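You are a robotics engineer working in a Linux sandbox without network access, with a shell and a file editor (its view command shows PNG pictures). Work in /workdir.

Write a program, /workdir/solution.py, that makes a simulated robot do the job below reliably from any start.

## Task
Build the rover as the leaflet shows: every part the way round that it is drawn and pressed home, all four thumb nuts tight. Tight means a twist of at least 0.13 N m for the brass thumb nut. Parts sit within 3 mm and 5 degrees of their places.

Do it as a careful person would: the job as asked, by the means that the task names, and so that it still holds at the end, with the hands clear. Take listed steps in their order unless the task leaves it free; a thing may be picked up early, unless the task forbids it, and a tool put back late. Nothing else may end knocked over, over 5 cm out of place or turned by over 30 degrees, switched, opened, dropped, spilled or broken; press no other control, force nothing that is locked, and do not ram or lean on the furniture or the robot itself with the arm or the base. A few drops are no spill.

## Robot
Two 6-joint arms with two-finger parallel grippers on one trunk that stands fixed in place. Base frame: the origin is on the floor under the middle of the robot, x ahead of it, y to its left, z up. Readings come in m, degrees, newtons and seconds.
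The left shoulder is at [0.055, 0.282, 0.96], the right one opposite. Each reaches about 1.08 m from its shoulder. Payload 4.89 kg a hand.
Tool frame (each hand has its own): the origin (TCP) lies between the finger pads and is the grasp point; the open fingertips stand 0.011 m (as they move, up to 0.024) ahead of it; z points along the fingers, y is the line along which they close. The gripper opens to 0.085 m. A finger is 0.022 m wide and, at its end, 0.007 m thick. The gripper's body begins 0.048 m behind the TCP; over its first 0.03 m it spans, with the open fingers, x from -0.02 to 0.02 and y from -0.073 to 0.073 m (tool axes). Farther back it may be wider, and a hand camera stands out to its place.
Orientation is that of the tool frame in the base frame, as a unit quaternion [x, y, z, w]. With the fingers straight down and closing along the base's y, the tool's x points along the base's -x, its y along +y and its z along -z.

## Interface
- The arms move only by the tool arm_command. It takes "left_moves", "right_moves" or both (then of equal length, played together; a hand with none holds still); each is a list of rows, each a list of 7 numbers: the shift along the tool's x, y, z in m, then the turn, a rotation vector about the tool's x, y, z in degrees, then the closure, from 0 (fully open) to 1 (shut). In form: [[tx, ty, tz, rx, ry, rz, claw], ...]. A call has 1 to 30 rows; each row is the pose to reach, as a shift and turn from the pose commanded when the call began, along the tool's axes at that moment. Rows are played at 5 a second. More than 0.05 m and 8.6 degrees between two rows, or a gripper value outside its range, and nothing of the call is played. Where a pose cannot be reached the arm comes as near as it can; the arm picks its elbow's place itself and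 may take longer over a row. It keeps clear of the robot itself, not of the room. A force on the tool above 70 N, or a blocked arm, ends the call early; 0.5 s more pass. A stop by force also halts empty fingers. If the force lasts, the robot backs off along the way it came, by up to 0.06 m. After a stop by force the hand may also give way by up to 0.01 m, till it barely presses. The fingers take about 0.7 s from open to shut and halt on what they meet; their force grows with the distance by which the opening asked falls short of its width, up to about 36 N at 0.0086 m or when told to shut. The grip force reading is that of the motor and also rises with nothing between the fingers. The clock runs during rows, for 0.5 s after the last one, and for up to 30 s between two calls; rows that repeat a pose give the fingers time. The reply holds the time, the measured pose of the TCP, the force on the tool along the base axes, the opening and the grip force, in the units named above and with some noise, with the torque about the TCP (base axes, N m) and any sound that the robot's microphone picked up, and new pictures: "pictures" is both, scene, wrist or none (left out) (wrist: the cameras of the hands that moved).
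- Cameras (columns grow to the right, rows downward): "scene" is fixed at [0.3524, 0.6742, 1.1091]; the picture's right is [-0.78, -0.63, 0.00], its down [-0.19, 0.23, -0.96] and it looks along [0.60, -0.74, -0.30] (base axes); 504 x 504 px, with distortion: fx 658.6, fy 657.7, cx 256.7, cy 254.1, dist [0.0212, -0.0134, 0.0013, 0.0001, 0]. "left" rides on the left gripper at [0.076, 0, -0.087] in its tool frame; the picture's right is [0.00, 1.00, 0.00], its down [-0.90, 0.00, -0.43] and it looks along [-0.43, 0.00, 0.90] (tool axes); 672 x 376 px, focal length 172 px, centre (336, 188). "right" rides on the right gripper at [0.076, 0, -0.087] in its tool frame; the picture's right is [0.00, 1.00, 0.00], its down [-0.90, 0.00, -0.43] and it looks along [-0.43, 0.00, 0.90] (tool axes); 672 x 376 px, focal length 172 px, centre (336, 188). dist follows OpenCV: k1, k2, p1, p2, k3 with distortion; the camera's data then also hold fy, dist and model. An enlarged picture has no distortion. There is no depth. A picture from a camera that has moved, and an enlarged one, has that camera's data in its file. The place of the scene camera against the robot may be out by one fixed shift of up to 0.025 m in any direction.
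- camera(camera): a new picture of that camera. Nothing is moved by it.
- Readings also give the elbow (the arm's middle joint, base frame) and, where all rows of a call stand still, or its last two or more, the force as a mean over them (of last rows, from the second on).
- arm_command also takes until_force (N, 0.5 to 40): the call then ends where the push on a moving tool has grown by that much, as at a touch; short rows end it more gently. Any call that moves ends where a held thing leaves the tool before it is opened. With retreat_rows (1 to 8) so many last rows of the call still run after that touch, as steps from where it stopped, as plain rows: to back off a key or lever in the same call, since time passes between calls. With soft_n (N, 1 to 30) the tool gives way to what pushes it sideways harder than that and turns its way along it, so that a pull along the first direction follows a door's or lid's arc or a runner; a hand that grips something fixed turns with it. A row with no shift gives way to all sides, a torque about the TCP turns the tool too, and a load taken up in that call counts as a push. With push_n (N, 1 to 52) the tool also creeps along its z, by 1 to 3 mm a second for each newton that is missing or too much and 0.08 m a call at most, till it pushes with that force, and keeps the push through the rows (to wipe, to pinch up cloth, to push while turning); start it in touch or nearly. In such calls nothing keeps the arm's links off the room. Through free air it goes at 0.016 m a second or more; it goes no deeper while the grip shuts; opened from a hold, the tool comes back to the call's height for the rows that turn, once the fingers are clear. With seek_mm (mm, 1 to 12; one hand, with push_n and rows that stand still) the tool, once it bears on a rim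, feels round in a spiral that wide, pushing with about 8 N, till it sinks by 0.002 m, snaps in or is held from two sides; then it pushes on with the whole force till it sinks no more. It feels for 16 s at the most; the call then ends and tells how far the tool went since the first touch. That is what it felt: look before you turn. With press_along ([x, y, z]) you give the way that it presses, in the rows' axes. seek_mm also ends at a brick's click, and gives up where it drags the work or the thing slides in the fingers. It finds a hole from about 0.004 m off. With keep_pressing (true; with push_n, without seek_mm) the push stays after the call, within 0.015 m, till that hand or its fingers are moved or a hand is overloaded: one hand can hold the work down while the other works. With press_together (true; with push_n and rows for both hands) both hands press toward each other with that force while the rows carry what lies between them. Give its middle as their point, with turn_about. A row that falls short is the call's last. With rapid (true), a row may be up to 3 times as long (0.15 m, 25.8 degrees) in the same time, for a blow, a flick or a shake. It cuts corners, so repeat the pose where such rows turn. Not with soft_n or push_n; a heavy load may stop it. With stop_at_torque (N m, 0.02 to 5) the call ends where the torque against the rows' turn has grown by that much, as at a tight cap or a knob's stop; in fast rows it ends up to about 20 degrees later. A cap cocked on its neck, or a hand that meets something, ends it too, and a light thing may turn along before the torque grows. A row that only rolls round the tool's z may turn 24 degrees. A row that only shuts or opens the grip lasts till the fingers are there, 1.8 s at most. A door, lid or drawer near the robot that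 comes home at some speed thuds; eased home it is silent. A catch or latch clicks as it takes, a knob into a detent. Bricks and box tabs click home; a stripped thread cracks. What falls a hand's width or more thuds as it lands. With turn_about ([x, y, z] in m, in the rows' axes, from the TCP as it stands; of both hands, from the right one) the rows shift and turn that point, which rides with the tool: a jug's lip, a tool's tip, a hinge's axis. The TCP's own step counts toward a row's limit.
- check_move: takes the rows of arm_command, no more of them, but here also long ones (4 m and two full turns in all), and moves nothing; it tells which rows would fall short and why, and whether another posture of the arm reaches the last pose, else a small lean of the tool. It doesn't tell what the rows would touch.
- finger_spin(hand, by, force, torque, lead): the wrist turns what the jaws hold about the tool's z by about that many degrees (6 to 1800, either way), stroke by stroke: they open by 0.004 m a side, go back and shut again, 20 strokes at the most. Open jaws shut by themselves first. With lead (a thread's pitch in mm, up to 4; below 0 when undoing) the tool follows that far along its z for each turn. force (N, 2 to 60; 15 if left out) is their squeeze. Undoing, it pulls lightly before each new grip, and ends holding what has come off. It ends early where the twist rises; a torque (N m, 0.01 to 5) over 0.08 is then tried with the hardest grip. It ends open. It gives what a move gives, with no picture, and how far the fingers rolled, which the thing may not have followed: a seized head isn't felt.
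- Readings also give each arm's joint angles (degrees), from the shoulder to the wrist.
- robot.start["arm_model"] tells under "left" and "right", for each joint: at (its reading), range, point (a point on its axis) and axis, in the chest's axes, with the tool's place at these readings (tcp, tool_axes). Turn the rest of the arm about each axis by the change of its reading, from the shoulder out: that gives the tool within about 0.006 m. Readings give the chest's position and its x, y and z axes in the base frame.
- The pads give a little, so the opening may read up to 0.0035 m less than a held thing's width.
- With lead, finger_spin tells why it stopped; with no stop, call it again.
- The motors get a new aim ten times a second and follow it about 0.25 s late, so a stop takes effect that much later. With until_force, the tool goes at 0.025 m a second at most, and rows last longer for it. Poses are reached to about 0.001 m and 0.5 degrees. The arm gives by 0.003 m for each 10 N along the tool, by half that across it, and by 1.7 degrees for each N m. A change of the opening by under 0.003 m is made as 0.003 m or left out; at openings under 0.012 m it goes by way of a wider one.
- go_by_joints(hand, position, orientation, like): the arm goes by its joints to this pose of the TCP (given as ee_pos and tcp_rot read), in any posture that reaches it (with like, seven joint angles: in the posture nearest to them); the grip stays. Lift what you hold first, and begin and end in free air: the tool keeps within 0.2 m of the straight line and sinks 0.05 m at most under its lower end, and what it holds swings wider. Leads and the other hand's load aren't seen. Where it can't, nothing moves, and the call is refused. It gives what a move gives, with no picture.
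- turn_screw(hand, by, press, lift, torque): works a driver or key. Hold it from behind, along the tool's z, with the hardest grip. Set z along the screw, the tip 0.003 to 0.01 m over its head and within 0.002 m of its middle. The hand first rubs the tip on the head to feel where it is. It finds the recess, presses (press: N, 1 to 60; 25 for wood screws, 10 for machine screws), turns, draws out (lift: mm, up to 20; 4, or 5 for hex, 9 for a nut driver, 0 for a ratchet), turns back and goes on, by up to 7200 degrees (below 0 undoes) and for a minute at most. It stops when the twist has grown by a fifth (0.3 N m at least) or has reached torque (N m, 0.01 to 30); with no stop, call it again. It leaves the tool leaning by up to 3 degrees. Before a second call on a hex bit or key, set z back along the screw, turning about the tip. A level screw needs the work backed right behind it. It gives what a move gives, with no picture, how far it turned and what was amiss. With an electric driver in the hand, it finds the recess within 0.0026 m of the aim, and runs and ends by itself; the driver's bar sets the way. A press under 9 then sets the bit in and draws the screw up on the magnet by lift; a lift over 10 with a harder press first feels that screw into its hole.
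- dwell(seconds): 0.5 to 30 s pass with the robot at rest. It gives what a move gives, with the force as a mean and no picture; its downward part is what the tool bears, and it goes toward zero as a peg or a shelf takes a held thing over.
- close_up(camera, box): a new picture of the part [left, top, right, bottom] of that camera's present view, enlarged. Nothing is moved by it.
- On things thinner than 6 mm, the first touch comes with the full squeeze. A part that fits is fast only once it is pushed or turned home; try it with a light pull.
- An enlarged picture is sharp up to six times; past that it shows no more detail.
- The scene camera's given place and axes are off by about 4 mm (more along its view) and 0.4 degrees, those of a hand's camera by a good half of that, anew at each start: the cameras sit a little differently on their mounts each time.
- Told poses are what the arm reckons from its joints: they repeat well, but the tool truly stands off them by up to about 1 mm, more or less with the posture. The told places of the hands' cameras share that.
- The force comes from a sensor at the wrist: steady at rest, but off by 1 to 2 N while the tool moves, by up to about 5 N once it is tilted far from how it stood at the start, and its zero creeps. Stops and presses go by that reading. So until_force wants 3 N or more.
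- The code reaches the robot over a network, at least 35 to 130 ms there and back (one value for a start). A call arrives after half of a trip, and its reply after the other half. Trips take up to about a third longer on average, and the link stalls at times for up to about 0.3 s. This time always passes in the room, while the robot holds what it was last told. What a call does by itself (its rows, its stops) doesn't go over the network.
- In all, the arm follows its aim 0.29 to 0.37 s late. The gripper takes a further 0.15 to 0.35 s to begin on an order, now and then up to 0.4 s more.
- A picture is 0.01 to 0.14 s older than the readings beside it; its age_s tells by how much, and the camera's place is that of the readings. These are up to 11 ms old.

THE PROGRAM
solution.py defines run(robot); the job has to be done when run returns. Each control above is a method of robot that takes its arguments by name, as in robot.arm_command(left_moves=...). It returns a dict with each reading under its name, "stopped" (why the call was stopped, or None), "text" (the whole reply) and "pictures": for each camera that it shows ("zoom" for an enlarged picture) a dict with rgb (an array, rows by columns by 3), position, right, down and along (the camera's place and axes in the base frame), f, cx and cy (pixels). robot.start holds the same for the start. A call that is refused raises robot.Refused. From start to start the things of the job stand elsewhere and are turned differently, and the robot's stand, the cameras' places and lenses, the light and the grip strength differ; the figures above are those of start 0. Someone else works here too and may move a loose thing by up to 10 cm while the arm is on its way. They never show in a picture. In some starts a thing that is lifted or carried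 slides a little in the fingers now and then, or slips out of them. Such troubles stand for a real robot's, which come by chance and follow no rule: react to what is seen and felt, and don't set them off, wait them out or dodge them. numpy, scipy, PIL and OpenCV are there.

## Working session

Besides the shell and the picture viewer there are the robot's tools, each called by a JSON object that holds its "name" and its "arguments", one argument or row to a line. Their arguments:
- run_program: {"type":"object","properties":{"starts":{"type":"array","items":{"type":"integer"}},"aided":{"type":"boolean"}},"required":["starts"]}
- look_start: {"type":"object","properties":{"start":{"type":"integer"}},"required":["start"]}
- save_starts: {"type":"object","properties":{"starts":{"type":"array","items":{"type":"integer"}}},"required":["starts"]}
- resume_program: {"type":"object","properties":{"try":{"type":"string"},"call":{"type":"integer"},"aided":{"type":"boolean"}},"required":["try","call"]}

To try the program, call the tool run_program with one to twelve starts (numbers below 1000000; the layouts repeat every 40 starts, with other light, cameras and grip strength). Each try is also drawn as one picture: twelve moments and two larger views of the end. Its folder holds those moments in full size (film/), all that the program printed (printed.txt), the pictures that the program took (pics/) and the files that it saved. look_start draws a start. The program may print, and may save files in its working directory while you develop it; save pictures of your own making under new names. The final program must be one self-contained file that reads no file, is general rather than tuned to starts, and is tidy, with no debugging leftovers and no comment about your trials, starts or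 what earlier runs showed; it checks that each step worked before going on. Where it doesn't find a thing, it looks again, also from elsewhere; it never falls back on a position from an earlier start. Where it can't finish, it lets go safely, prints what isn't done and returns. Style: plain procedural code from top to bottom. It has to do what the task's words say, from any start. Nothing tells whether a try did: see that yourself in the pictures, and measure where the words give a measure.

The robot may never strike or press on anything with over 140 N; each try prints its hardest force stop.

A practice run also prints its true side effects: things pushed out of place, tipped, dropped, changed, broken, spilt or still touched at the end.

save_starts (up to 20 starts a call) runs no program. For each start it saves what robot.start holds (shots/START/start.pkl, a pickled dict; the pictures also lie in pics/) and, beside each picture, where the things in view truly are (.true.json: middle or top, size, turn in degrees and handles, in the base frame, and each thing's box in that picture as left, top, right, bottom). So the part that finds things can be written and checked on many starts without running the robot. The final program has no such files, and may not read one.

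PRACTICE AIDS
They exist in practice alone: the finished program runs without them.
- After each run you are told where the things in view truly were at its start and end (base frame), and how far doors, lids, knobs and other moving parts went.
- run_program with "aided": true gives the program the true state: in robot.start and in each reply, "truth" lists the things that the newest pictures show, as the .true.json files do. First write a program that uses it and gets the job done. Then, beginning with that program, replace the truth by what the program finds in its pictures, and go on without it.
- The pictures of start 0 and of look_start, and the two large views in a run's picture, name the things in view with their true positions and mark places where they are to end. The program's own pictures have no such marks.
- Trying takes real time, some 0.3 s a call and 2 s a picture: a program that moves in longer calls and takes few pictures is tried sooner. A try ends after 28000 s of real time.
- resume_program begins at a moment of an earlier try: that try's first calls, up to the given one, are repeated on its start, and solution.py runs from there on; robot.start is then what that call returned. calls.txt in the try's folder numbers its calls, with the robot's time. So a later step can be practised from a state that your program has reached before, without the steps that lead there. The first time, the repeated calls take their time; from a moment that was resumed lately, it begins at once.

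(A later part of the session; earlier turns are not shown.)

```bash
cd /workdir; ls; ls src dev; wc -l src/*
```

```text
dev
log.txt
pics
runs
shots
solution.py
src
start0
tmp
tools_truth.py
dev:
build.py
c1.py
core.py
data.py
det.py
e1.py
e60.py
e61.py
e62.py
ed.py
exp0.py
f1.py
f2.py
fit0.py
kin0.py
kv.py
lg.sh
lib0.py
lst.py
m1.py
m2.py
m3.py
m4.py
m5.py
m6.py
m7.py
m8.py
m9.py
mont.py
mot1.py
off.py
p1.py
p2.py
p3.py
p4.py
p5.py
p6.py
p7.py
p8.py
pf2.py
pf3.py
pm.py
pre.py
t1.py
t10.py
t11.py
t12.py
t13.py
t14.py
t15.py
t16.py
t17.py
t18.py
t19.py
t2.py
t20.py
t21.py
t22.py
t23.py
t24.py
t25.py
t26.py
t27.py
t28.py
t29.py
t3.py
t30.py
t31.py
t32.py
t4.py
t40.py
t41.py
t42.py
t43.py
t44.py
t45.py
t46.py
t47.py
t48.py
t49.py
t5.py
t50.py
t51.py
t52.py
t53.py
t54.py
t55.py
t56.py
t57.py
t58.py
t59.py
t6.py
t60.py
t61.py
t62.py
t63.py
t64.py
t7.py
t8.py
t9.py
tb.py
v1.py
v2.py
v3.py
wrap.py
x1.py
x10.py
x11.py
x12.py
x13.py
x2.py
x3.py
x4.py
x5.py
x9.py

src:
a_geometry.py
b_solids.py
c_parts.py
d_vision.py
e_finding.py
f_planning.py
g_motion.py
h_survey.py
i_handling.py
j_job.py
   114 src/a_geometry.py
   101 src/b_solids.py
   159 src/c_parts.py
   191 src/d_vision.py
   354 src/e_finding.py
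   319 src/f_planning.py
   221 src/g_motion.py
   187 src/h_survey.py
   503 src/i_handling.py
   178 src/j_job.py
  2327 total
```

```bash
cd /workdir; cat src/i_handling.py
```

```text
# ---------------------------------------------------------------- picking up and putting down

HOVER = 0.035
PITCH, TIGHT, STROKE = 0.8, 0.19, 165  # the nuts' lead (mm) and torque (N m), and the wrist's roll either way (degrees)


def way_out(pose):
    """The most upward direction in which the fingers slide off what they hold."""
    return unit(Z - pose[:3, 1] * pose[2, 1])


def raised(pose, height=HOVER):
    return shift(*height * way_out(pose)) @ pose


def loose_width(pose, width, things):
    """How wide the fingers can stand round a width at a pose, among things."""
    ground = ground_of(things)
    return min(85, width + 2 * next((gap for gap in (7, 4.5) if crowding(ground, pose[None], width, gap)[0] < 4), 2.5))


def pick(thing, move, lift=HOVER):
    """Takes a thing as planned, after a last look from just above it."""
    hand, kind, grasp, width = move["hand"], thing["kind"], move["grasp"], move["width"]
    loose = loose_width(move["from"] @ grasp, width, THINGS)
    CLAW[hand] = closure(loose)
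    travel(**{hand: raised(move["from"] @ grasp)})
    pictures = behind([snap(hand, centre(thing), size_of(kind) + 0.01)], neighbours(thing))
    pose = fit(SHAPES[kind], move["from"], pictures, (2.5, 1.5, 1), (1.5, 1.5, 0.4, 0.1, 0.1, 1))
    score = agreement(SHAPES[kind], pose, pictures)
    note("pick", kind, hand, "width", width, loose, "last look", ps(shift(*(pose - move["from"])[:3, 3])), "%.2f" % score)  #D
    keep("pick", kind, pictures, pose)  #D
    if score < 0.7 * SURE[kind]:
        raise Trouble(f"the {kind} is not where it was")
    goal = pose @ grasp
    feel_along(hand, [raised(goal, 0.022), goal], 6)
    if norm((tool(hand) - goal)[:3, 3]) < 2.5 * MM:
        grip(hand, 0)
    off = inv(tool(hand)) @ goal
    note("gripped", ps(off), opening(hand))  #D
    if not (CLAW[hand] == 1 and -move["slack"] < opening(hand) - width < 2.5):
        grip(hand, max(loose, min(opening(hand) + 4, 85)))
        glide(hand, raised(tool(hand)))
        raise Trouble(f"the fingers missed the {kind}")
    THINGS[:] = THINGS if kind == "chassis" else besides(thing)
    in_hand = shift(off[0, 3], 0, off[2, 3]) @ turn(Y, rotvec(off)[1]) @ inv(grasp)
    HELD[hand] = {"kind": kind, "pose": in_hand, "expected": in_hand, "width": opening(hand)}
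    NOW["picked from"] = pose
    glide(hand, shift(0, 0, lift) @ tool(hand), 0.012)


def held_pose(hand):
    return tool(hand) @ HELD[hand]["pose"]


def in_shade(kind):
    """A part's solids as they look under the arm, where white may be any grey."""
    return [{**solid, "colour": solid["colour"].replace("white", "steel")} for solid in SHAPES[kind]]


def check_hold(hand, others=()):
    """Looks how the part sits in the fingers, and whether it has slid in them."""
    load, grasp = HELD[hand], tool(hand)
    kind, solids = load["kind"], in_shade(load["kind"])
    pictures = behind([snap(hand, apply(held_pose(hand), middle_of(kind)), 0.8 * size_of(kind) + 0.008)], others)
    pose = fit(solids, grasp @ load["expected"], pictures, (3, 2, 1.2, 0.7), (0.5, 1.5, 0.2, 0.4, 0.8, 0.4), grasp)
    score = agreement(solids, pose, pictures)
    sway = 3 if kind == "lamp" else 12
    starts = [grasp @ shift(0, 0, out * MM) @ turn(Y, tip) @ load["expected"] for out in (0, 4, 8) for tip in (0, -sway, sway)]
    slid = [fit(solids, start, pictures, (5, 3, 1.5, 1), (0.3, 1.5, 4, 0.4, sway, 0.4), grasp) for start in starts]
    slid_score, slid_pose = max(((agreement(solids, other, pictures), other) for other in slid), key=lambda entry: entry[0])
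    note("hold", kind, ps(hand_change(grasp, pose, load)), "%.2f" % score, "slid", ps(hand_change(grasp, slid_pose, load)), "%.2f" % slid_score)  #D
    keep("hold", kind, pictures, pose, prior=grasp @ load["expected"], slid=slid_pose, tool=grasp)  #D
    has_slid = slid_score > max(1.1 * score + 0.02, 0.9 * SURE[kind])
    if has_slid:
        pose, score, load["expected"] = slid_pose, slid_score, inv(grasp) @ slid_pose
    if score < (0.1 if kind == "lamp" else 0.7 * SURE[kind]):  # the fingers hide most of the lamp
        raise Trouble(f"the {kind} has turned in the fingers")
    load["pose"] = inv(grasp) @ pose
    return has_slid


def release(hand):
    """Opens the fingers and lifts them off; returns the thing as it was left."""
    thing = {"kind": HELD[hand]["kind"], "pose": held_pose(hand), "score": 1.0}
    HELD[hand] = None
    others = besides(rover()) if thing["kind"] == "chassis" else THINGS
    grip(hand, loose_width(tool(hand), round(opening(hand)), others + [thing]))
    glide(hand, raised(tool(hand), 0.045), 0.012)
    return thing


def lower(hand, goal):
    """Lowers the held part onto a place and leaves it there."""
    target = goal @ inv(HELD[hand]["pose"])
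    feel_along(hand, [raised(target, height) for height in (0.018, 0.003, 0.0015, 0, -0.0015)], 8)
    note("put down", ps(shift(*(held_pose(hand) - goal)[:3, 3])))  #D
    thing = release(hand)
    if thing["kind"] == "chassis":
        rover().update(thing)
    else:
        THINGS.append(thing)


def put_down(hand, goal):
    travel(**{hand: raised(goal @ inv(HELD[hand]["pose"]), 0.025)})
    check_hold(hand)
    lower(hand, goal)


def wedged(thing):
    """Whether a part stands astride a tray's rim and is sunk onto it."""
    upright = thing["kind"] == "spacer" and abs(thing["pose"][2, 2]) > 0.93
    return upright and abs(beyond_rim(THINGS, centre(thing))) < 4.5 * MM and centre(thing)[2] < TABLE + 0.0235


def tug(thing, move):
    """Pulls at a wedged part, by so little that the tray is not carried off with it."""
    pick(thing, move, 0.018)
    glide(move["hand"], shift(0, 0, -0.014) @ tool(move["hand"]), 0.012)
    THINGS.append(release(move["hand"]))


def drag(thing):
    """Draws a part toward more room, with the shut fingers pressed on its top."""
    ground, surface = ground_of(besides(thing)), apply(thing["pose"], skin(SHAPES[thing["kind"]], 2 * MM))
    top = surface[surface[:, 2] > surface[:, 2].max() - MM].mean(0)
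    leans = [tool_down(yaw, lean, toward) for yaw in range(0, 360, 30) for lean in (0, 15, 30) for toward in range(0, 360, 60)]
    tools = np.array([placed(lean, top) @ shift(0, 0, -fingertip(0) * MM) for lean in leans])
    moves = []
    for way in (turn(Z, yaw)[:3, 0] for yaw in range(0, 360, 15)):
        steps = np.array([shift(*far * way + 2 * MM * Z) for far in (0.01, 0.02, 0.035, 0.05)])
        room = clearance(ground, steps, surface, 20.0)
        cost = 20 * np.sum(room < 0) - room.sum() / 8 + 6 * exposure(ground, apply(steps[-1], top[None]))[0]
        cost += angle(tools[:, :3, 2], -Z) / 10 + sum(crowding(ground, step @ tools, 0, 0) for step in (STILL, *steps[1::2]))
        for hand in HANDS:
            costs = cost + strain(ground, hand, tools) + strain(ground, hand, steps[-1] @ tools) + CHANCE.random()
            moves.append((costs.min(), hand, tools[costs.argmin()], way))
    cost, hand, pose, way = min(moves, key=lambda move: move[0])
    note("drag", cost, hand, ps(pose), way)  #D
    if cost < np.inf:
        CLAW[hand] = 1.0
        travel(**{hand: shift(0, 0, 0.04) @ pose})
        feel_along(hand, [shift(0, 0, height) @ pose for height in (0.012, -0.004)], 4)
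        press(hand, Z, 6, 20, 0.05 * way)
        glide(hand, shift(0, 0, 0.05) @ tool(hand))
        thing["pose"] = shift(*0.05 * way) @ thing["pose"]


def set_aside(hand):
    """Lays the held part down, the way up that it is, wherever there is room."""
    load, ground = HELD[hand], ground_of(THINGS)
    goals = np.array(way_stations(load["kind"], THINGS, ground, [held_pose(hand)], held_pose(hand)[:3, 3]) + [NOW["picked from"]])
    tools = goals @ inv(load["pose"])
    costs = strain(ground, hand, tools) + np.minimum(crowding(ground, tools, round(load["width"])), 10)
    costs += 3 * exposure(ground, goals[:, :3, 3])
    costs[-1] += 15
    best = np.argmin(np.minimum(costs, 100) + norm(goals[:, :3, 3] - NOW["picked from"][:3, 3]) * 3)
    travel(**{hand: raised(tools[best], 0.04)})
    lower(hand, goals[best])


# ---------------------------------------------------------------- fitting parts into the rover

# Where the shut fingers press a part home (mm, in the rover's frame).
PUSH_POINTS = {
    "battery": (0, -26, 34),
    "bumper": (0, 76, 36),
    "red motor": (36, -18, 39.5),
    "blue motor": (-36, -18, 39.5),
    "board": (0, -8, 61.5),
    "sensor": (0, 67.5, 76.4),
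    "lamp": (0, -72, 75.6),
}
# Where the other hand may hold the rover down while a part is made fast.
HOLD_POINTS = {
    "bumper": [(0, -68, 17), (0, -38, 34)],
    "nut": [(x, y, 48) for x in (-26, 26) for y in (-48, 17)],
    "sensor": [(0, -72, 55)],
}


def find_rover(hand, seat, others=(), least=0.14):
    """Puts the rover's pose right by a look at one of its seats from where the hand is."""
    others = [{"kind": HELD[hand]["kind"], "pose": held_pose(hand)}] if HELD[hand] else others
    last = placed(rover()["pose"], [*rover()["pose"][:2, 3], TABLE])
    pictures = behind([snap(hand, apply(last, seat[:3, 3]), 0.06)], others)
    found = []
    for x, y in ((0, 0), (3, 0), (-3, 0), (0, 4), (0, -4), (9, 0), (-9, 0), (0, 9), (0, -9), (15, 0), (-15, 0)):
        if len(found) < 3 or max(score for score, _ in found) < 0.45:
            pose = fit(SHAPES["chassis"], last @ shift(x * MM, y * MM), pictures, (6, 3, 1.5, 1), (5, 5, 0.4, 0.15, 0.15, 3))
            found.append((agreement(SHAPES["chassis"], pose, pictures), pose))
    score, pose = max(found, key=lambda entry: entry[0])
    note("rover", ps(pose), "%.2f" % score)  #D
    keep("rover", "chassis", pictures, pose, prior=rover()["pose"], others=list(others))  #D
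    if score < (least if norm((pose - last)[:3, 3]) < 2.5 * MM else 0.2):
        raise Trouble("the rover is not where it was")
    rover()["pose"] = placed(turn(Z, heading(pose[:3, 0])), pose[:3, 3])


def short_of(hand, goal, seat):
    """Where the held part is from its goal, along the seat's axes in mm."""
    return (rover()["pose"] @ seat)[:3, :3].T @ (held_pose(hand) - rover()["pose"] @ goal)[:3, 3] / MM


def press(hand, way, force, count=6, aside=np.zeros(3), **options):
    """Pushes against a direction with a force for so many rows, drifting aside meanwhile."""
    spin = tool(hand)[:3, :3]
    steps = [shift(*share * aside @ spin) for share in np.linspace(0, 1, count)]
    return act(hand, steps, push_n=force, press_along=(-way @ spin).tolist(), **options)


def line_up(hand, goal, seat, gap):
    """The tool's pose that has the held part so far out of its seat."""
    return rover()["pose"] @ shift(*gap * seat[:3, 2]) @ goal @ inv(HELD[hand]["pose"])


def aim(hand, goal, seat, close=True):
    """Looks at the held part and at its seat, and sees that the hand can still bring them together."""
    slid = check_hold(hand, [rover()])
    find_rover(hand, seat, least=0.07 if close else 0.14)  # from close by, the fingers hide much of the rover
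    ground, last = ground_of(THINGS), line_up(hand, goal, seat, 0.003)[None]
    if slid and strain(ground, hand, last, 1.0)[0] + crowding(ground, last, round(HELD[hand]["width"]), 0)[0] == np.inf:
        raise Trouble(f"the {HELD[hand]['kind']} cannot be put in as it is held")


def bring_to(hand, goal, seat, gap):
    """Carries the held part to a gap before its seat, looking at the rover before it comes near."""
    top = apply(rover()["pose"], corners_of("chassis"))[:, 2].max()
    low = line_up(hand, goal, seat, gap)
    height = max(0.005, top + 0.008 - foot(HELD[hand]["kind"], low @ HELD[hand]["pose"]))
    travel(**{hand: shift(0, 0, height) @ low})
    aim(hand, goal, seat, close=False)
    low = line_up(hand, goal, seat, gap)
    over = placed(low, [*low[:2, 3], tool(hand)[2, 3]])
    play({hand: sweep(hand, tool(hand), over, 0.01, 3) + sweep(hand, over, low, 0.015)})
    if height > 0.015 or angle(over[:3, 2], tool(hand)[:3, 2]) > 3:
        aim(hand, goal, seat)
    note("lined up", short_of(hand, goal, seat))  #D


def wiggle(hand, goal, seat):
    """Draws the held part to and fro along its seat, so that an end which is caught on the rim drops in."""
    along, down = (rover()["pose"] @ seat)[:3, 0], line_up(hand, goal, seat, -0.5 * MM)
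    asides = (0, 2, 4, 4, 4, 2, 0, -2, -4, -4, -4, -2, 0, 0)
    play({hand: [shift(*aside * MM * along) @ down for aside in asides]}, until_force=15)


def slide_in(hand, goal, seat, depth):
    """Feels the held part into its seat, as far as it goes lightly."""
    kind, gap = HELD[hand]["kind"], (depth + 5) * MM
    bring_to(hand, goal, seat, gap)
    for _ in range(2):
        way = (rover()["pose"] @ seat)[:3, 2]
        feel_along(hand, [line_up(hand, goal, seat, out) for out in np.linspace(gap - 0.002, max(-0.5 * MM, gap - 0.016), 5)], 12)
        if kind == "wheel":
            find_rover(hand, seat)
        elif kind == "bumper" and short_of(hand, goal, seat)[2] > 1.7:
            note("wiggle", short_of(hand, goal, seat), NOW[hand + "_wrist_force"])  #D
            wiggle(hand, goal, seat)
        note("went in", short_of(hand, goal, seat), NOW[hand + "_wrist_force"])  #D
        if short_of(hand, goal, seat)[2] > depth - 2.5 and kind != "wheel":
            press(hand, way, 10, seek_mm=3)
            note("sought", short_of(hand, goal, seat), NOW[hand + "_wrist_force"])  #D
        left = short_of(hand, goal, seat)[2]
        if left <= depth - (1.4 if kind == "wheel" else 2.5):
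            if left > 5 and kind != "wheel":
                feel_along(hand, [shift(*-way * (left + 0.5) * MM) @ tool(hand)], 12)
            return way
        glide(hand, line_up(hand, goal, seat, gap))
        aim(hand, goal, seat)
    raise Trouble(f"the {kind} did not go in")


def easiest(poses, width, hands=HANDS):
    """The hand and the pose, among these in the rover's frame, that are the least awkward."""
    tools, ground = rover()["pose"] @ np.array(poses), ground_of(THINGS)
    room = crowding(ground, shift(0, 0, 0.006) @ tools, width, 0)
    costs = [strain(ground, hand, tools) + np.minimum(room, 20) + norm((tool(hand) - tools[0])[:3, 3]) * 3 for hand in hands]
    rolls = [abs(posture(hand, tools)["roll"] - roll(hand)) / 200 for hand in hands]
    hand, index = np.unravel_index(np.argmin(np.add(costs, rolls)), np.shape(costs))
    note("easiest", hands[hand], room[index], costs[hand][index])  #D
    return hands[hand], poses[index]


def steadying(spots, point, hands):
    """The hand that can press on one of some spots while the other works from above at a point, and its pose."""
    ground, working = ground_of(THINGS), shift(*point) @ DOWN
    leans = [tool_down(yaw, lean, toward) for yaw in range(0, 360, 30) for lean in (20, 32, 44) for toward in range(0, 360, 30)]
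    tools = np.array([placed(lean, spot) @ shift(0, 0, -fingertip(0) * MM) for spot in spots for lean in leans])
    points = (apply(tools, np.vstack(gripper_points(0, 0))[::3]) - point) / MM
    room = (norm(points[..., :2]) - np.interp(points[..., 2], [2, 17, 62, 72], [28, 50, 68, 102])).min(1)
    costs = np.where(room > 15, 100 / np.maximum(room, 1), np.inf) + (angle(tools[:, :3, 2], -Z) / 40) ** 2
    costs[costs < np.inf] += crowding(ground, shift(0, 0, 0.012) @ tools[costs < np.inf], 0, 0)
    totals = []
    for hand in hands:
        joints, others = posture(hand, tools)["joints"], posture(OTHER[hand], working)["joints"]
        apart = SIDE[hand] * (joints[..., 1, None] - others[:, 1])
        both = strain(ground, hand, tools) + strain(ground, OTHER[hand], working[None])
        totals.append(costs + both + np.maximum(0.2 - apart.min((1, 2)), 0) / 0.02)
    hand, index = np.unravel_index(np.argmin(totals), np.shape(totals))
    note("steadying", hands[hand], "room %.0f" % room[index], "tilt %.0f" % angle(tools[index, :3, 2], -Z), np.min(totals, 1))  #D
    if totals[hand][index] == np.inf:
        raise Trouble("the work cannot be held down")
    return hands[hand], tools[index]


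def hold_down(spots, point, force, hands=HANDS):
    """Sets one hand on the work to keep it from tipping or turning; returns the hand that is free to work at a point."""
    helper, pose = steadying(spots, point, hands)
    CLAW[helper] = 1.0
    travel(**{helper: shift(0, 0, 0.02) @ pose})
    feel_along(helper, [shift(0, 0, -0.002) @ pose], 5)
    press(helper, Z, force, keep_pressing=True)
    note("holding", ps(placed(tool(helper) @ inv(pose), (tool(helper) - pose)[:3, 3])))  #D
    return OTHER[helper]


def hold_rover(kind, point, force):
    return hold_down(apply(rover()["pose"], np.array(HOLD_POINTS[kind]) * MM), apply(rover()["pose"], point), force)


def come_over(hand, pose, kind, seat):
    """Takes the working hand over a pose in the rover's frame and looks, while the other hand holds on if it has to."""
    travel(**{hand: shift(0, 0, 0.03) @ rover()["pose"] @ pose}, **{OTHER[hand]: None} if kind in HOLD_POINTS else {})
    find_rover(hand, seat, [{"kind": kind, "pose": rover()["pose"] @ seat}])


def let_up(hand):
    """Lifts off the hand that held the rover down while this one worked."""
    glide(OTHER[hand], shift(0, 0, 0.04) @ tool(OTHER[hand]), 0.012)
    travel(**{hand: None})


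def caught():
    return SOUNDS[-1:] == ["snap"]


def push_home(kind, seat):
    """Presses a part home with the shut fingers, giving way sideways so that it does not jam in its socket."""
    point = (np.array(PUSH_POINTS[kind]) + fingertip(0) * Z) * MM
    hands = [hold_rover(kind, point, 24)] if kind in HOLD_POINTS else HANDS
    hand, pose = easiest([placed(tool_down(yaw), point) for yaw in range(0, 360, 180 if kind == "sensor" else 30)], 0, hands)
    CLAW[hand] = 1.0
    come_over(hand, pose, kind, seat)
    unloaded = force_on(hand)
    feel_along(hand, [shift(0, 0, height) @ rover()["pose"] @ pose for height in (0.02, 0.001)], 8)
    press(hand, Z, 42, 10)
    for _ in range(0 if kind == "battery" else 3):  # the battery has no catch
        note("pushed", ps(placed(tool(hand) @ inv(rover()["pose"] @ pose), (tool(hand) - rover()["pose"] @ pose)[:3, 3])), force_on(hand) - unloaded, force_on(OTHER[hand]))  #D
        if not caught():
            press(hand, Z, 44, 10, np.clip(force_on(hand) - unloaded, -10, 10) * [1, 1, 0] * 0.3 * MM)
    proud = (tool(hand) - rover()["pose"] @ pose)[2, 3]
    glide(hand, shift(0, 0, 0.06) @ tool(hand))
    if kind in HOLD_POINTS:
        let_up(hand)
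    if proud > 3.5 * MM and not caught():
        THINGS.append({"kind": kind, "pose": shift(0, 0, proud) @ rover()["pose"] @ seat, "score": 1.0})
        NOW["on the rim"] = True
        raise Trouble(f"the {kind} rests on the rim of its socket")
    return hand


def pinch_home(seat):
    """Squeezes a wheel onto its motor, with one finger on the hub and one behind the motor."""
    side = np.sign(seat[0, 3])
    poses = np.array([shift(side * 0.056, -0.006, (24.5 + fingertip(45)) * MM) @ tool_down(yaw) for yaw in (-90, 90)])
    hand, pose = easiest(poses, 56)
    CLAW[hand] = closure(57)
    travel(**{hand: shift(0, 0, 0.045) @ rover()["pose"] @ pose})
    find_rover(hand, seat)
    feel_along(hand, [shift(0, 0, height) @ rover()["pose"] @ pose for height in (0.036, 0)], 8)
    note("pinch at", ps(inv(rover()["pose"] @ pose) @ tool(hand)))  #D
    if norm((tool(hand) - rover()["pose"] @ pose)[:3, 3]) < 4 * MM:
        grip(hand, 0)
    note("pinched", opening(hand), NOW[hand + "_gripper_force"])  #D
    grip(hand, 57)
    glide(hand, shift(0, 0, 0.05) @ tool(hand), 0.012)
    return hand


def spin(hand, width, to, about=STILL, **options):
    """Sets the fingers to a width, then rolls the wrist to an angle about a nut's axis, following the thread."""
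    CLAW[hand], axis = closure(width), about[:3, 2]
    angles = np.linspace(0, to - roll(hand), int(abs(to - roll(hand)) / 24) + 2)
    steps = [[*(axis * PITCH * MM * a / 360).tolist(), *(axis * a).tolist(), CLAW[hand]] for a in angles]
    return ask("arm_command", pictures="none", rapid=True, turn_about=about[:3, 3].tolist(), **{hand + "_moves": steps}, **options)


def wound_back(hand, pose):
    """The turn about the vertical after which a tool at a pose has a full stroke before it."""
    return turn(Z, posture(hand, pose)["roll"] + STROKE)


def screw_on(hand, goal, seat):
    """Sets the held nut on its post and starts it on the thread."""
    goal = goal @ wound_back(hand, line_up(hand, goal, seat, 0))
    bring_to(hand, goal, seat, 0.01)
    stroke = np.array([line_up(hand, goal @ turn(Z, spun), seat, 0) for spun in range(0, 360, 30)])
    if posture(hand, stroke)["stretch"].max() > 0.813 or angle(stroke[0, :3, 2], -Z) > 20:
        raise Trouble("the nut sits askew in the fingers")
    feel_along(hand, [line_up(hand, goal, seat, out * MM) for out in (8, 6, 4, 2, 0.5)], 6)
    note("nut on", short_of(hand, goal, seat), NOW[hand + "_wrist_force"], ps(HELD[hand]["pose"]))  #D
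    if not 2.6 < short_of(hand, goal, seat)[2] < 7.5:
        raise Trouble("the nut did not meet its thread")
    spin(hand, 0, STROKE, HELD[hand]["pose"] @ DOWN, stop_at_torque=0.15)
    note("nut started", short_of(hand, goal, seat), NOW[hand + "_wrist_force"])  #D


def comes_off(hand, seat, grasp):
    """Pulls lightly at a nut, and keeps it in the hand if it is not on its thread."""
    grip(hand, 30)
    glide(hand, placed(tool(hand), (rover()["pose"] @ grasp)[:3, 3]))
    nut, before = inv(tool(hand)) @ rover()["pose"] @ seat, tool(hand)
    grip(hand, 0)
    if opening(hand) > 17 and not feel_along(hand, [shift(0, 0, 0.015) @ before], 6):
        HELD[hand] = {"kind": "nut", "pose": nut, "expected": nut, "width": opening(hand)}
    return bool(HELD[hand])


def tighten(seat):
    """Turns a nut till it stops two strokes in a row, while the other hand holds the rover down."""
    grasp = shift(0, 0, (fingertip(20) + 4.5) * MM) @ DOWN
    hand = hold_rover("nut", (seat @ grasp)[:3, 3], 14)
    grasp = seat @ wound_back(hand, rover()["pose"] @ seat @ grasp) @ grasp
    CLAW[hand] = closure(32)
    come_over(hand, grasp, "nut", seat)
    feel_along(hand, [shift(0, 0, height) @ rover()["pose"] @ grasp for height in (0.02, 0)], 6)
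    note("at nut", ps(inv(rover()["pose"] @ grasp) @ tool(hand)))  #D
    stops = 0
    for _ in range(11):
        begun = roll(hand)
        stops = stops + 1 if spin(hand, 0, min(begun + 70 if stops else STROKE, STROKE), stop_at_torque=TIGHT) else 0
        note("stroke", ps(tool(hand)), round(begun), round(roll(hand)), NOW[hand + "_gripper_force"], NOW[OTHER[hand] + "_wrist_force"])  #D
        if stops == 2 or opening(hand) < 17:
            break
        spin(hand, 29, min(roll(hand), STROKE - 70) if stops else -STROKE)
    if stops == 2 or not comes_off(hand, seat, grasp):
        grip(hand, 30)
    glide(hand, shift(0, 0, 0.045) @ tool(hand), 0.012)
    let_up(hand)
    if stops < 2:
        raise Trouble("the nut did not get tight")
    return hand


def seated(kind, seat, pictures):
    """How well the pictures bear out a part in its seat, and how far (mm) it stands proud of it."""
    solids, home, pictures = in_shade(kind), rover()["pose"] @ seat, behind(pictures, [rover()])
    pose = fit(solids, home, pictures, (3, 1.5, 1), (0.4, 0.4, 3, 2, 2, 0.5), home)
    note("seated", ps(inv(home) @ pose), "%.2f" % agreement(solids, pose, pictures), SOUNDS)  #D
    keep("seated", kind, pictures, pose, prior=home)  #D
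    return agreement(solids, pose, pictures), (inv(home) @ pose)[2, 3] / MM


def sits_home(kind, seat, pictures):
    score, proud = seated(kind, seat, pictures)
    return score > 0.75 * SURE[kind] and proud < 2.5


def look_at_seat(hand, kind, seat):
    find_rover(hand, seat, [{"kind": kind, "pose": rover()["pose"] @ seat}])
    return [snap(hand, apply(rover()["pose"] @ seat, middle_of(kind)), size_of(kind))]


def secure(hand, kind, seat):
    """Makes a part that is in its seat fast: a nut is tightened, and a part with a catch pressed till that is heard."""
    if kind == "nut":
        hand = tighten(seat)
    elif kind == "battery":
        hand = push_home(kind, seat)
    elif kind not in ("spacer", "deck"):
        for _ in range(3):
            if not caught():
                hand = pinch_home(seat) if kind == "wheel" else push_home(kind, seat)
        if not caught():
            print(f"The catch of the {kind} was not heard to take.")
    if not sits_home(kind, seat, look_at_seat(hand, kind, seat)) and not caught():
        raise Trouble(f"the {kind} is not home")


def fit_part(hand, goal, seat, depth):
    """Puts the held part into its seat."""
    kind = HELD[hand]["kind"]
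    SOUNDS.clear()
    if kind == "nut":
        screw_on(hand, goal, seat)
    else:
        way = slide_in(hand, goal, seat, depth)
        if kind in PUSH_POINTS and kind not in HOLD_POINTS:
            press(hand, way, 35, 8)
            note("pressed at", ps(inv(rover()["pose"]) @ tool(hand)))  #D
            press(hand, way, 2, 4)
        note("pressed", short_of(hand, goal, seat), NOW[hand + "_wrist_force"])  #D
        if short_of(hand, goal, seat)[2] > 24:
            glide(hand, line_up(hand, goal, seat, (depth + 5) * MM))
            raise Trouble(f"something is in the way of the {kind}")
    release(hand)
    if kind in ("nut", *PUSH_POINTS) and not caught() and seated(kind, seat, look_at_seat(hand, kind, seat))[0] < 0.08:
        raise Trouble(f"the {kind} did not stay in its seat")
    secure(hand, kind, seat)
```

```bash
cd /workdir; cat src/j_job.py
```

```text
# ---------------------------------------------------------------- the job

TRIES = 10
CATCHES = 8  # on the bumper, the motors, the wheels, the board, the sensor and the lamp


def add_to_rover(kind, seat):
    BUILT.append((kind, seat))
    SHAPES["chassis"] = chassis_shape() + [solid for kind, seat in BUILT for solid in moved(SHAPES[kind], seat)]
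    corners_of.cache_clear()
    SOUNDS.clear()
    if kind == "deck":
        LOOKS["chassis"] = ("teal", (0, -8, 48), 55, [Z])


def get_bearings(failures):
    THINGS.clear()
    find_fixtures()
    for hand in HANDS:
        calibrate_camera(hand)
    take_stock()


def clear_away(thing, variety):
    """Takes a part off the building site."""
    examine(thing)
    places, costs = resting_places(thing, besides(thing), ground_of(besides(thing)))
    move = next_move(thing, places, THINGS, costs, variety) if places else None
    if not move:
        raise Trouble(f"the {thing['kind']} cannot be moved out of the way")
    note("clear away", thing["kind"], ps(move["to"]))  #D
    pick(thing, move)
    put_down(move["hand"], move["to"])


def make_room(thing, failures):
    """Frees a part that no grasp can get at: takes the nearest loose thing away, or by turns drags the part aside."""
    surface = apply(thing["pose"], skin(SHAPES[thing["kind"]], 4 * MM))
    gaps = [(norm(surface - centre(other)).min() - size_of(other["kind"]) / 2, other) for other in neighbours(thing)]
    near = [(gap, other) for gap, other in gaps if gap < 0.025 and other["kind"] not in LEVEL and not wedged(other)]
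    if near and failures % 2:
        clear_away(min(near, key=lambda entry: entry[0])[1], failures)
    else:
        drag(thing)


def place_chassis(failures):
    """Makes room to build and sets the chassis there."""
    chassis = rover()
    examine(chassis)
    sites, costs = building_sites(chassis, THINGS, 1.2 + failures**2)
    move = next_move(chassis, sites, THINGS, costs, failures)
    if not move:
        raise Trouble("there is no room to build")
    note("site", costs[:3], ps(move["to"]), move["cost"], move["width"])  #D
    BENCH["site"] = move["to"]
    for thing in [thing for thing in THINGS if in_the_way(thing, move["to"])]:
        clear_away(thing, failures)
    if abs(move["to"] - chassis["pose"]).max() > 1e-6:
        pick(chassis, move)
        put_down(move["hand"], move["to"])


def lies_in(kind, seat, depth, pictures):
    """Whether the pictures show a part in a seat already, if not yet home."""
    if kind == "spacer":
        return sits_home(kind, seat, pictures)
    home = rover()["pose"] @ seat
    found = [settle_on(kind, home @ shift(0, 0, out * MM), behind(pictures, [rover()])) for out in (0, 4)]
    best = max(found, key=lambda thing: thing["score"])
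    note("in seat?", kind, ps(inv(home) @ best["pose"]), "%.2f" % best["score"])  #D
    keep("seat", kind, pictures, best["pose"])  #D
    offs = [inv(home) @ twin for twin in twins(kind, best["pose"]) if best["score"] > 1.2 * SURE[kind]]
    return any(norm(off[:2, 3]) < 3 * MM and abs(off[2, 3]) < min(depth + 1, 7) * MM and norm(rotvec(off)) < 12 for off in offs)


def taken_seat(kind, seats, depth):
    """The seat, if any, in which an attempt has left a part."""
    point = centre(rover())
    pictures = views_of(nearer_hand(point), point, 0.1, 2, 0.24)
    rover()["pose"] = settle_on("chassis", rover()["pose"], pictures)["pose"]
    for seat in seats:
        if lies_in(kind, seat, depth, pictures) or (caught() and len(seats) == 1):
            point = apply(rover()["pose"] @ seat, middle_of(kind))
            THINGS[:] = [thing for thing in THINGS if thing["kind"] != kind or norm(centre(thing) - point) > 0.015]
            return seat
    return None


def add_part(failures, kind, seats, depth):
    """Builds one more part of a kind into the rover, putting it down to take it anew where that is needed."""
    seats = [seat for seat in seats if not any(np.array_equal(seat, taken) for _, taken in BUILT)]
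    seat = taken_seat(kind, seats, depth) if failures and not NOW.pop("on the rim", False) else None
    if seat is not None:
        secure(nearer_hand(centre(rover())), kind, seat)
        return add_to_rover(kind, seat)
    search(kind)
    loose = [thing for thing in of_kind(kind) if not wedged(thing)] or of_kind(kind)
    thing = loose[failures % len(loose)]
    for _ in range(6):
        examine(thing)
        goals = [(seat, twin) for seat in seats[-2:] for twin in twins(kind, rover()["pose"] @ seat)]
        move = next_move(thing, [goal for _, goal in goals], THINGS, variety=failures)
        if not move:
            move = rough_move(thing, THINGS, failures)
            if move:
                note("rough", move["hand"], move["width"], move["cost"], ps(move["grasp"]))  #D
                pick(thing, move)
            else:
                make_room(thing, failures)
            break
        note("plan", move["hand"], "%.1f" % move["cost"], move["goal"], "tilts", [round(angle((move[k] @ move["grasp"])[:3, 2], -Z)) for k in ("from", "to")], ps(move["grasp"]))  #D
        if wedged(thing):
            if failures < 3:
                tug(thing, move)
            raise Trouble(f"the {kind} is wedged on a tray's rim")
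        pick(thing, move)
        if move["goal"] is not None:
            seat = goals[move["goal"]][0]
            mark("held", hand=move["hand"], goal=inv(rover()["pose"]) @ move["to"], seat=seat, depth=depth)  #D
            fit_part(move["hand"], inv(rover()["pose"]) @ move["to"], seat, depth)
            return add_to_rover(kind, seat)
        put_down(move["hand"], move["to"])
        thing = THINGS[-1]
    raise Trouble(f"the {kind} cannot be brought to its seat from where it lay")


def check_catches(failures):
    """Presses the parts on top home again, if fewer catches have been heard to take and hold than there are."""
    for kind, seat in BUILT:
        if kind in ("board", "lamp") and NOW["catches shut"] < CATCHES:
            SOUNDS.clear()
            push_home(kind, seat)
    if NOW["catches shut"] < CATCHES:
        print("Not every catch was heard to take and hold.")


def empty_hands():
    for hand in HANDS:
        if HELD[hand]:
            set_aside(hand)


def persist(step, *arguments):
    """Does a step; after a mishap, lays down what is held, looks over the bench and does the step again."""
    for failures in range(TRIES):
        try:
            empty_hands()
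            if failures and step is not get_bearings:
                take_stock((0, 0, 0, 0.08, -0.08)[failures % 5])
            return step(failures, *arguments)
        except Trouble as trouble:
            print("Mishap:", trouble)
            note("TROUBLE", trouble)  #D
            mark("trouble")  #D
    raise Trouble(f"it went wrong {TRIES} times")


def run(robot):
    NOW.update(robot.start, robot=robot, leaflet=ground_of([]))
    NOW["leaflet"] = ground_of(of_kind("leaflet"))  #D
    try:
        persist(get_bearings)
        persist(place_chassis)
        for kind, seats, depth in STEPS:
            while still_loose(kind):
                persist(add_part, kind, seats, depth)
        persist(check_catches)
        print("The rover is built.")
    except Trouble as trouble:
        print(f"Stopped, as {trouble}. Not built in:", ", ".join(kind for kind, _, _ in STEPS if still_loose(kind)))
    try:
        empty_hands()
        travel()
    except Trouble as trouble:
        print("The hands are not clear:", trouble)
```

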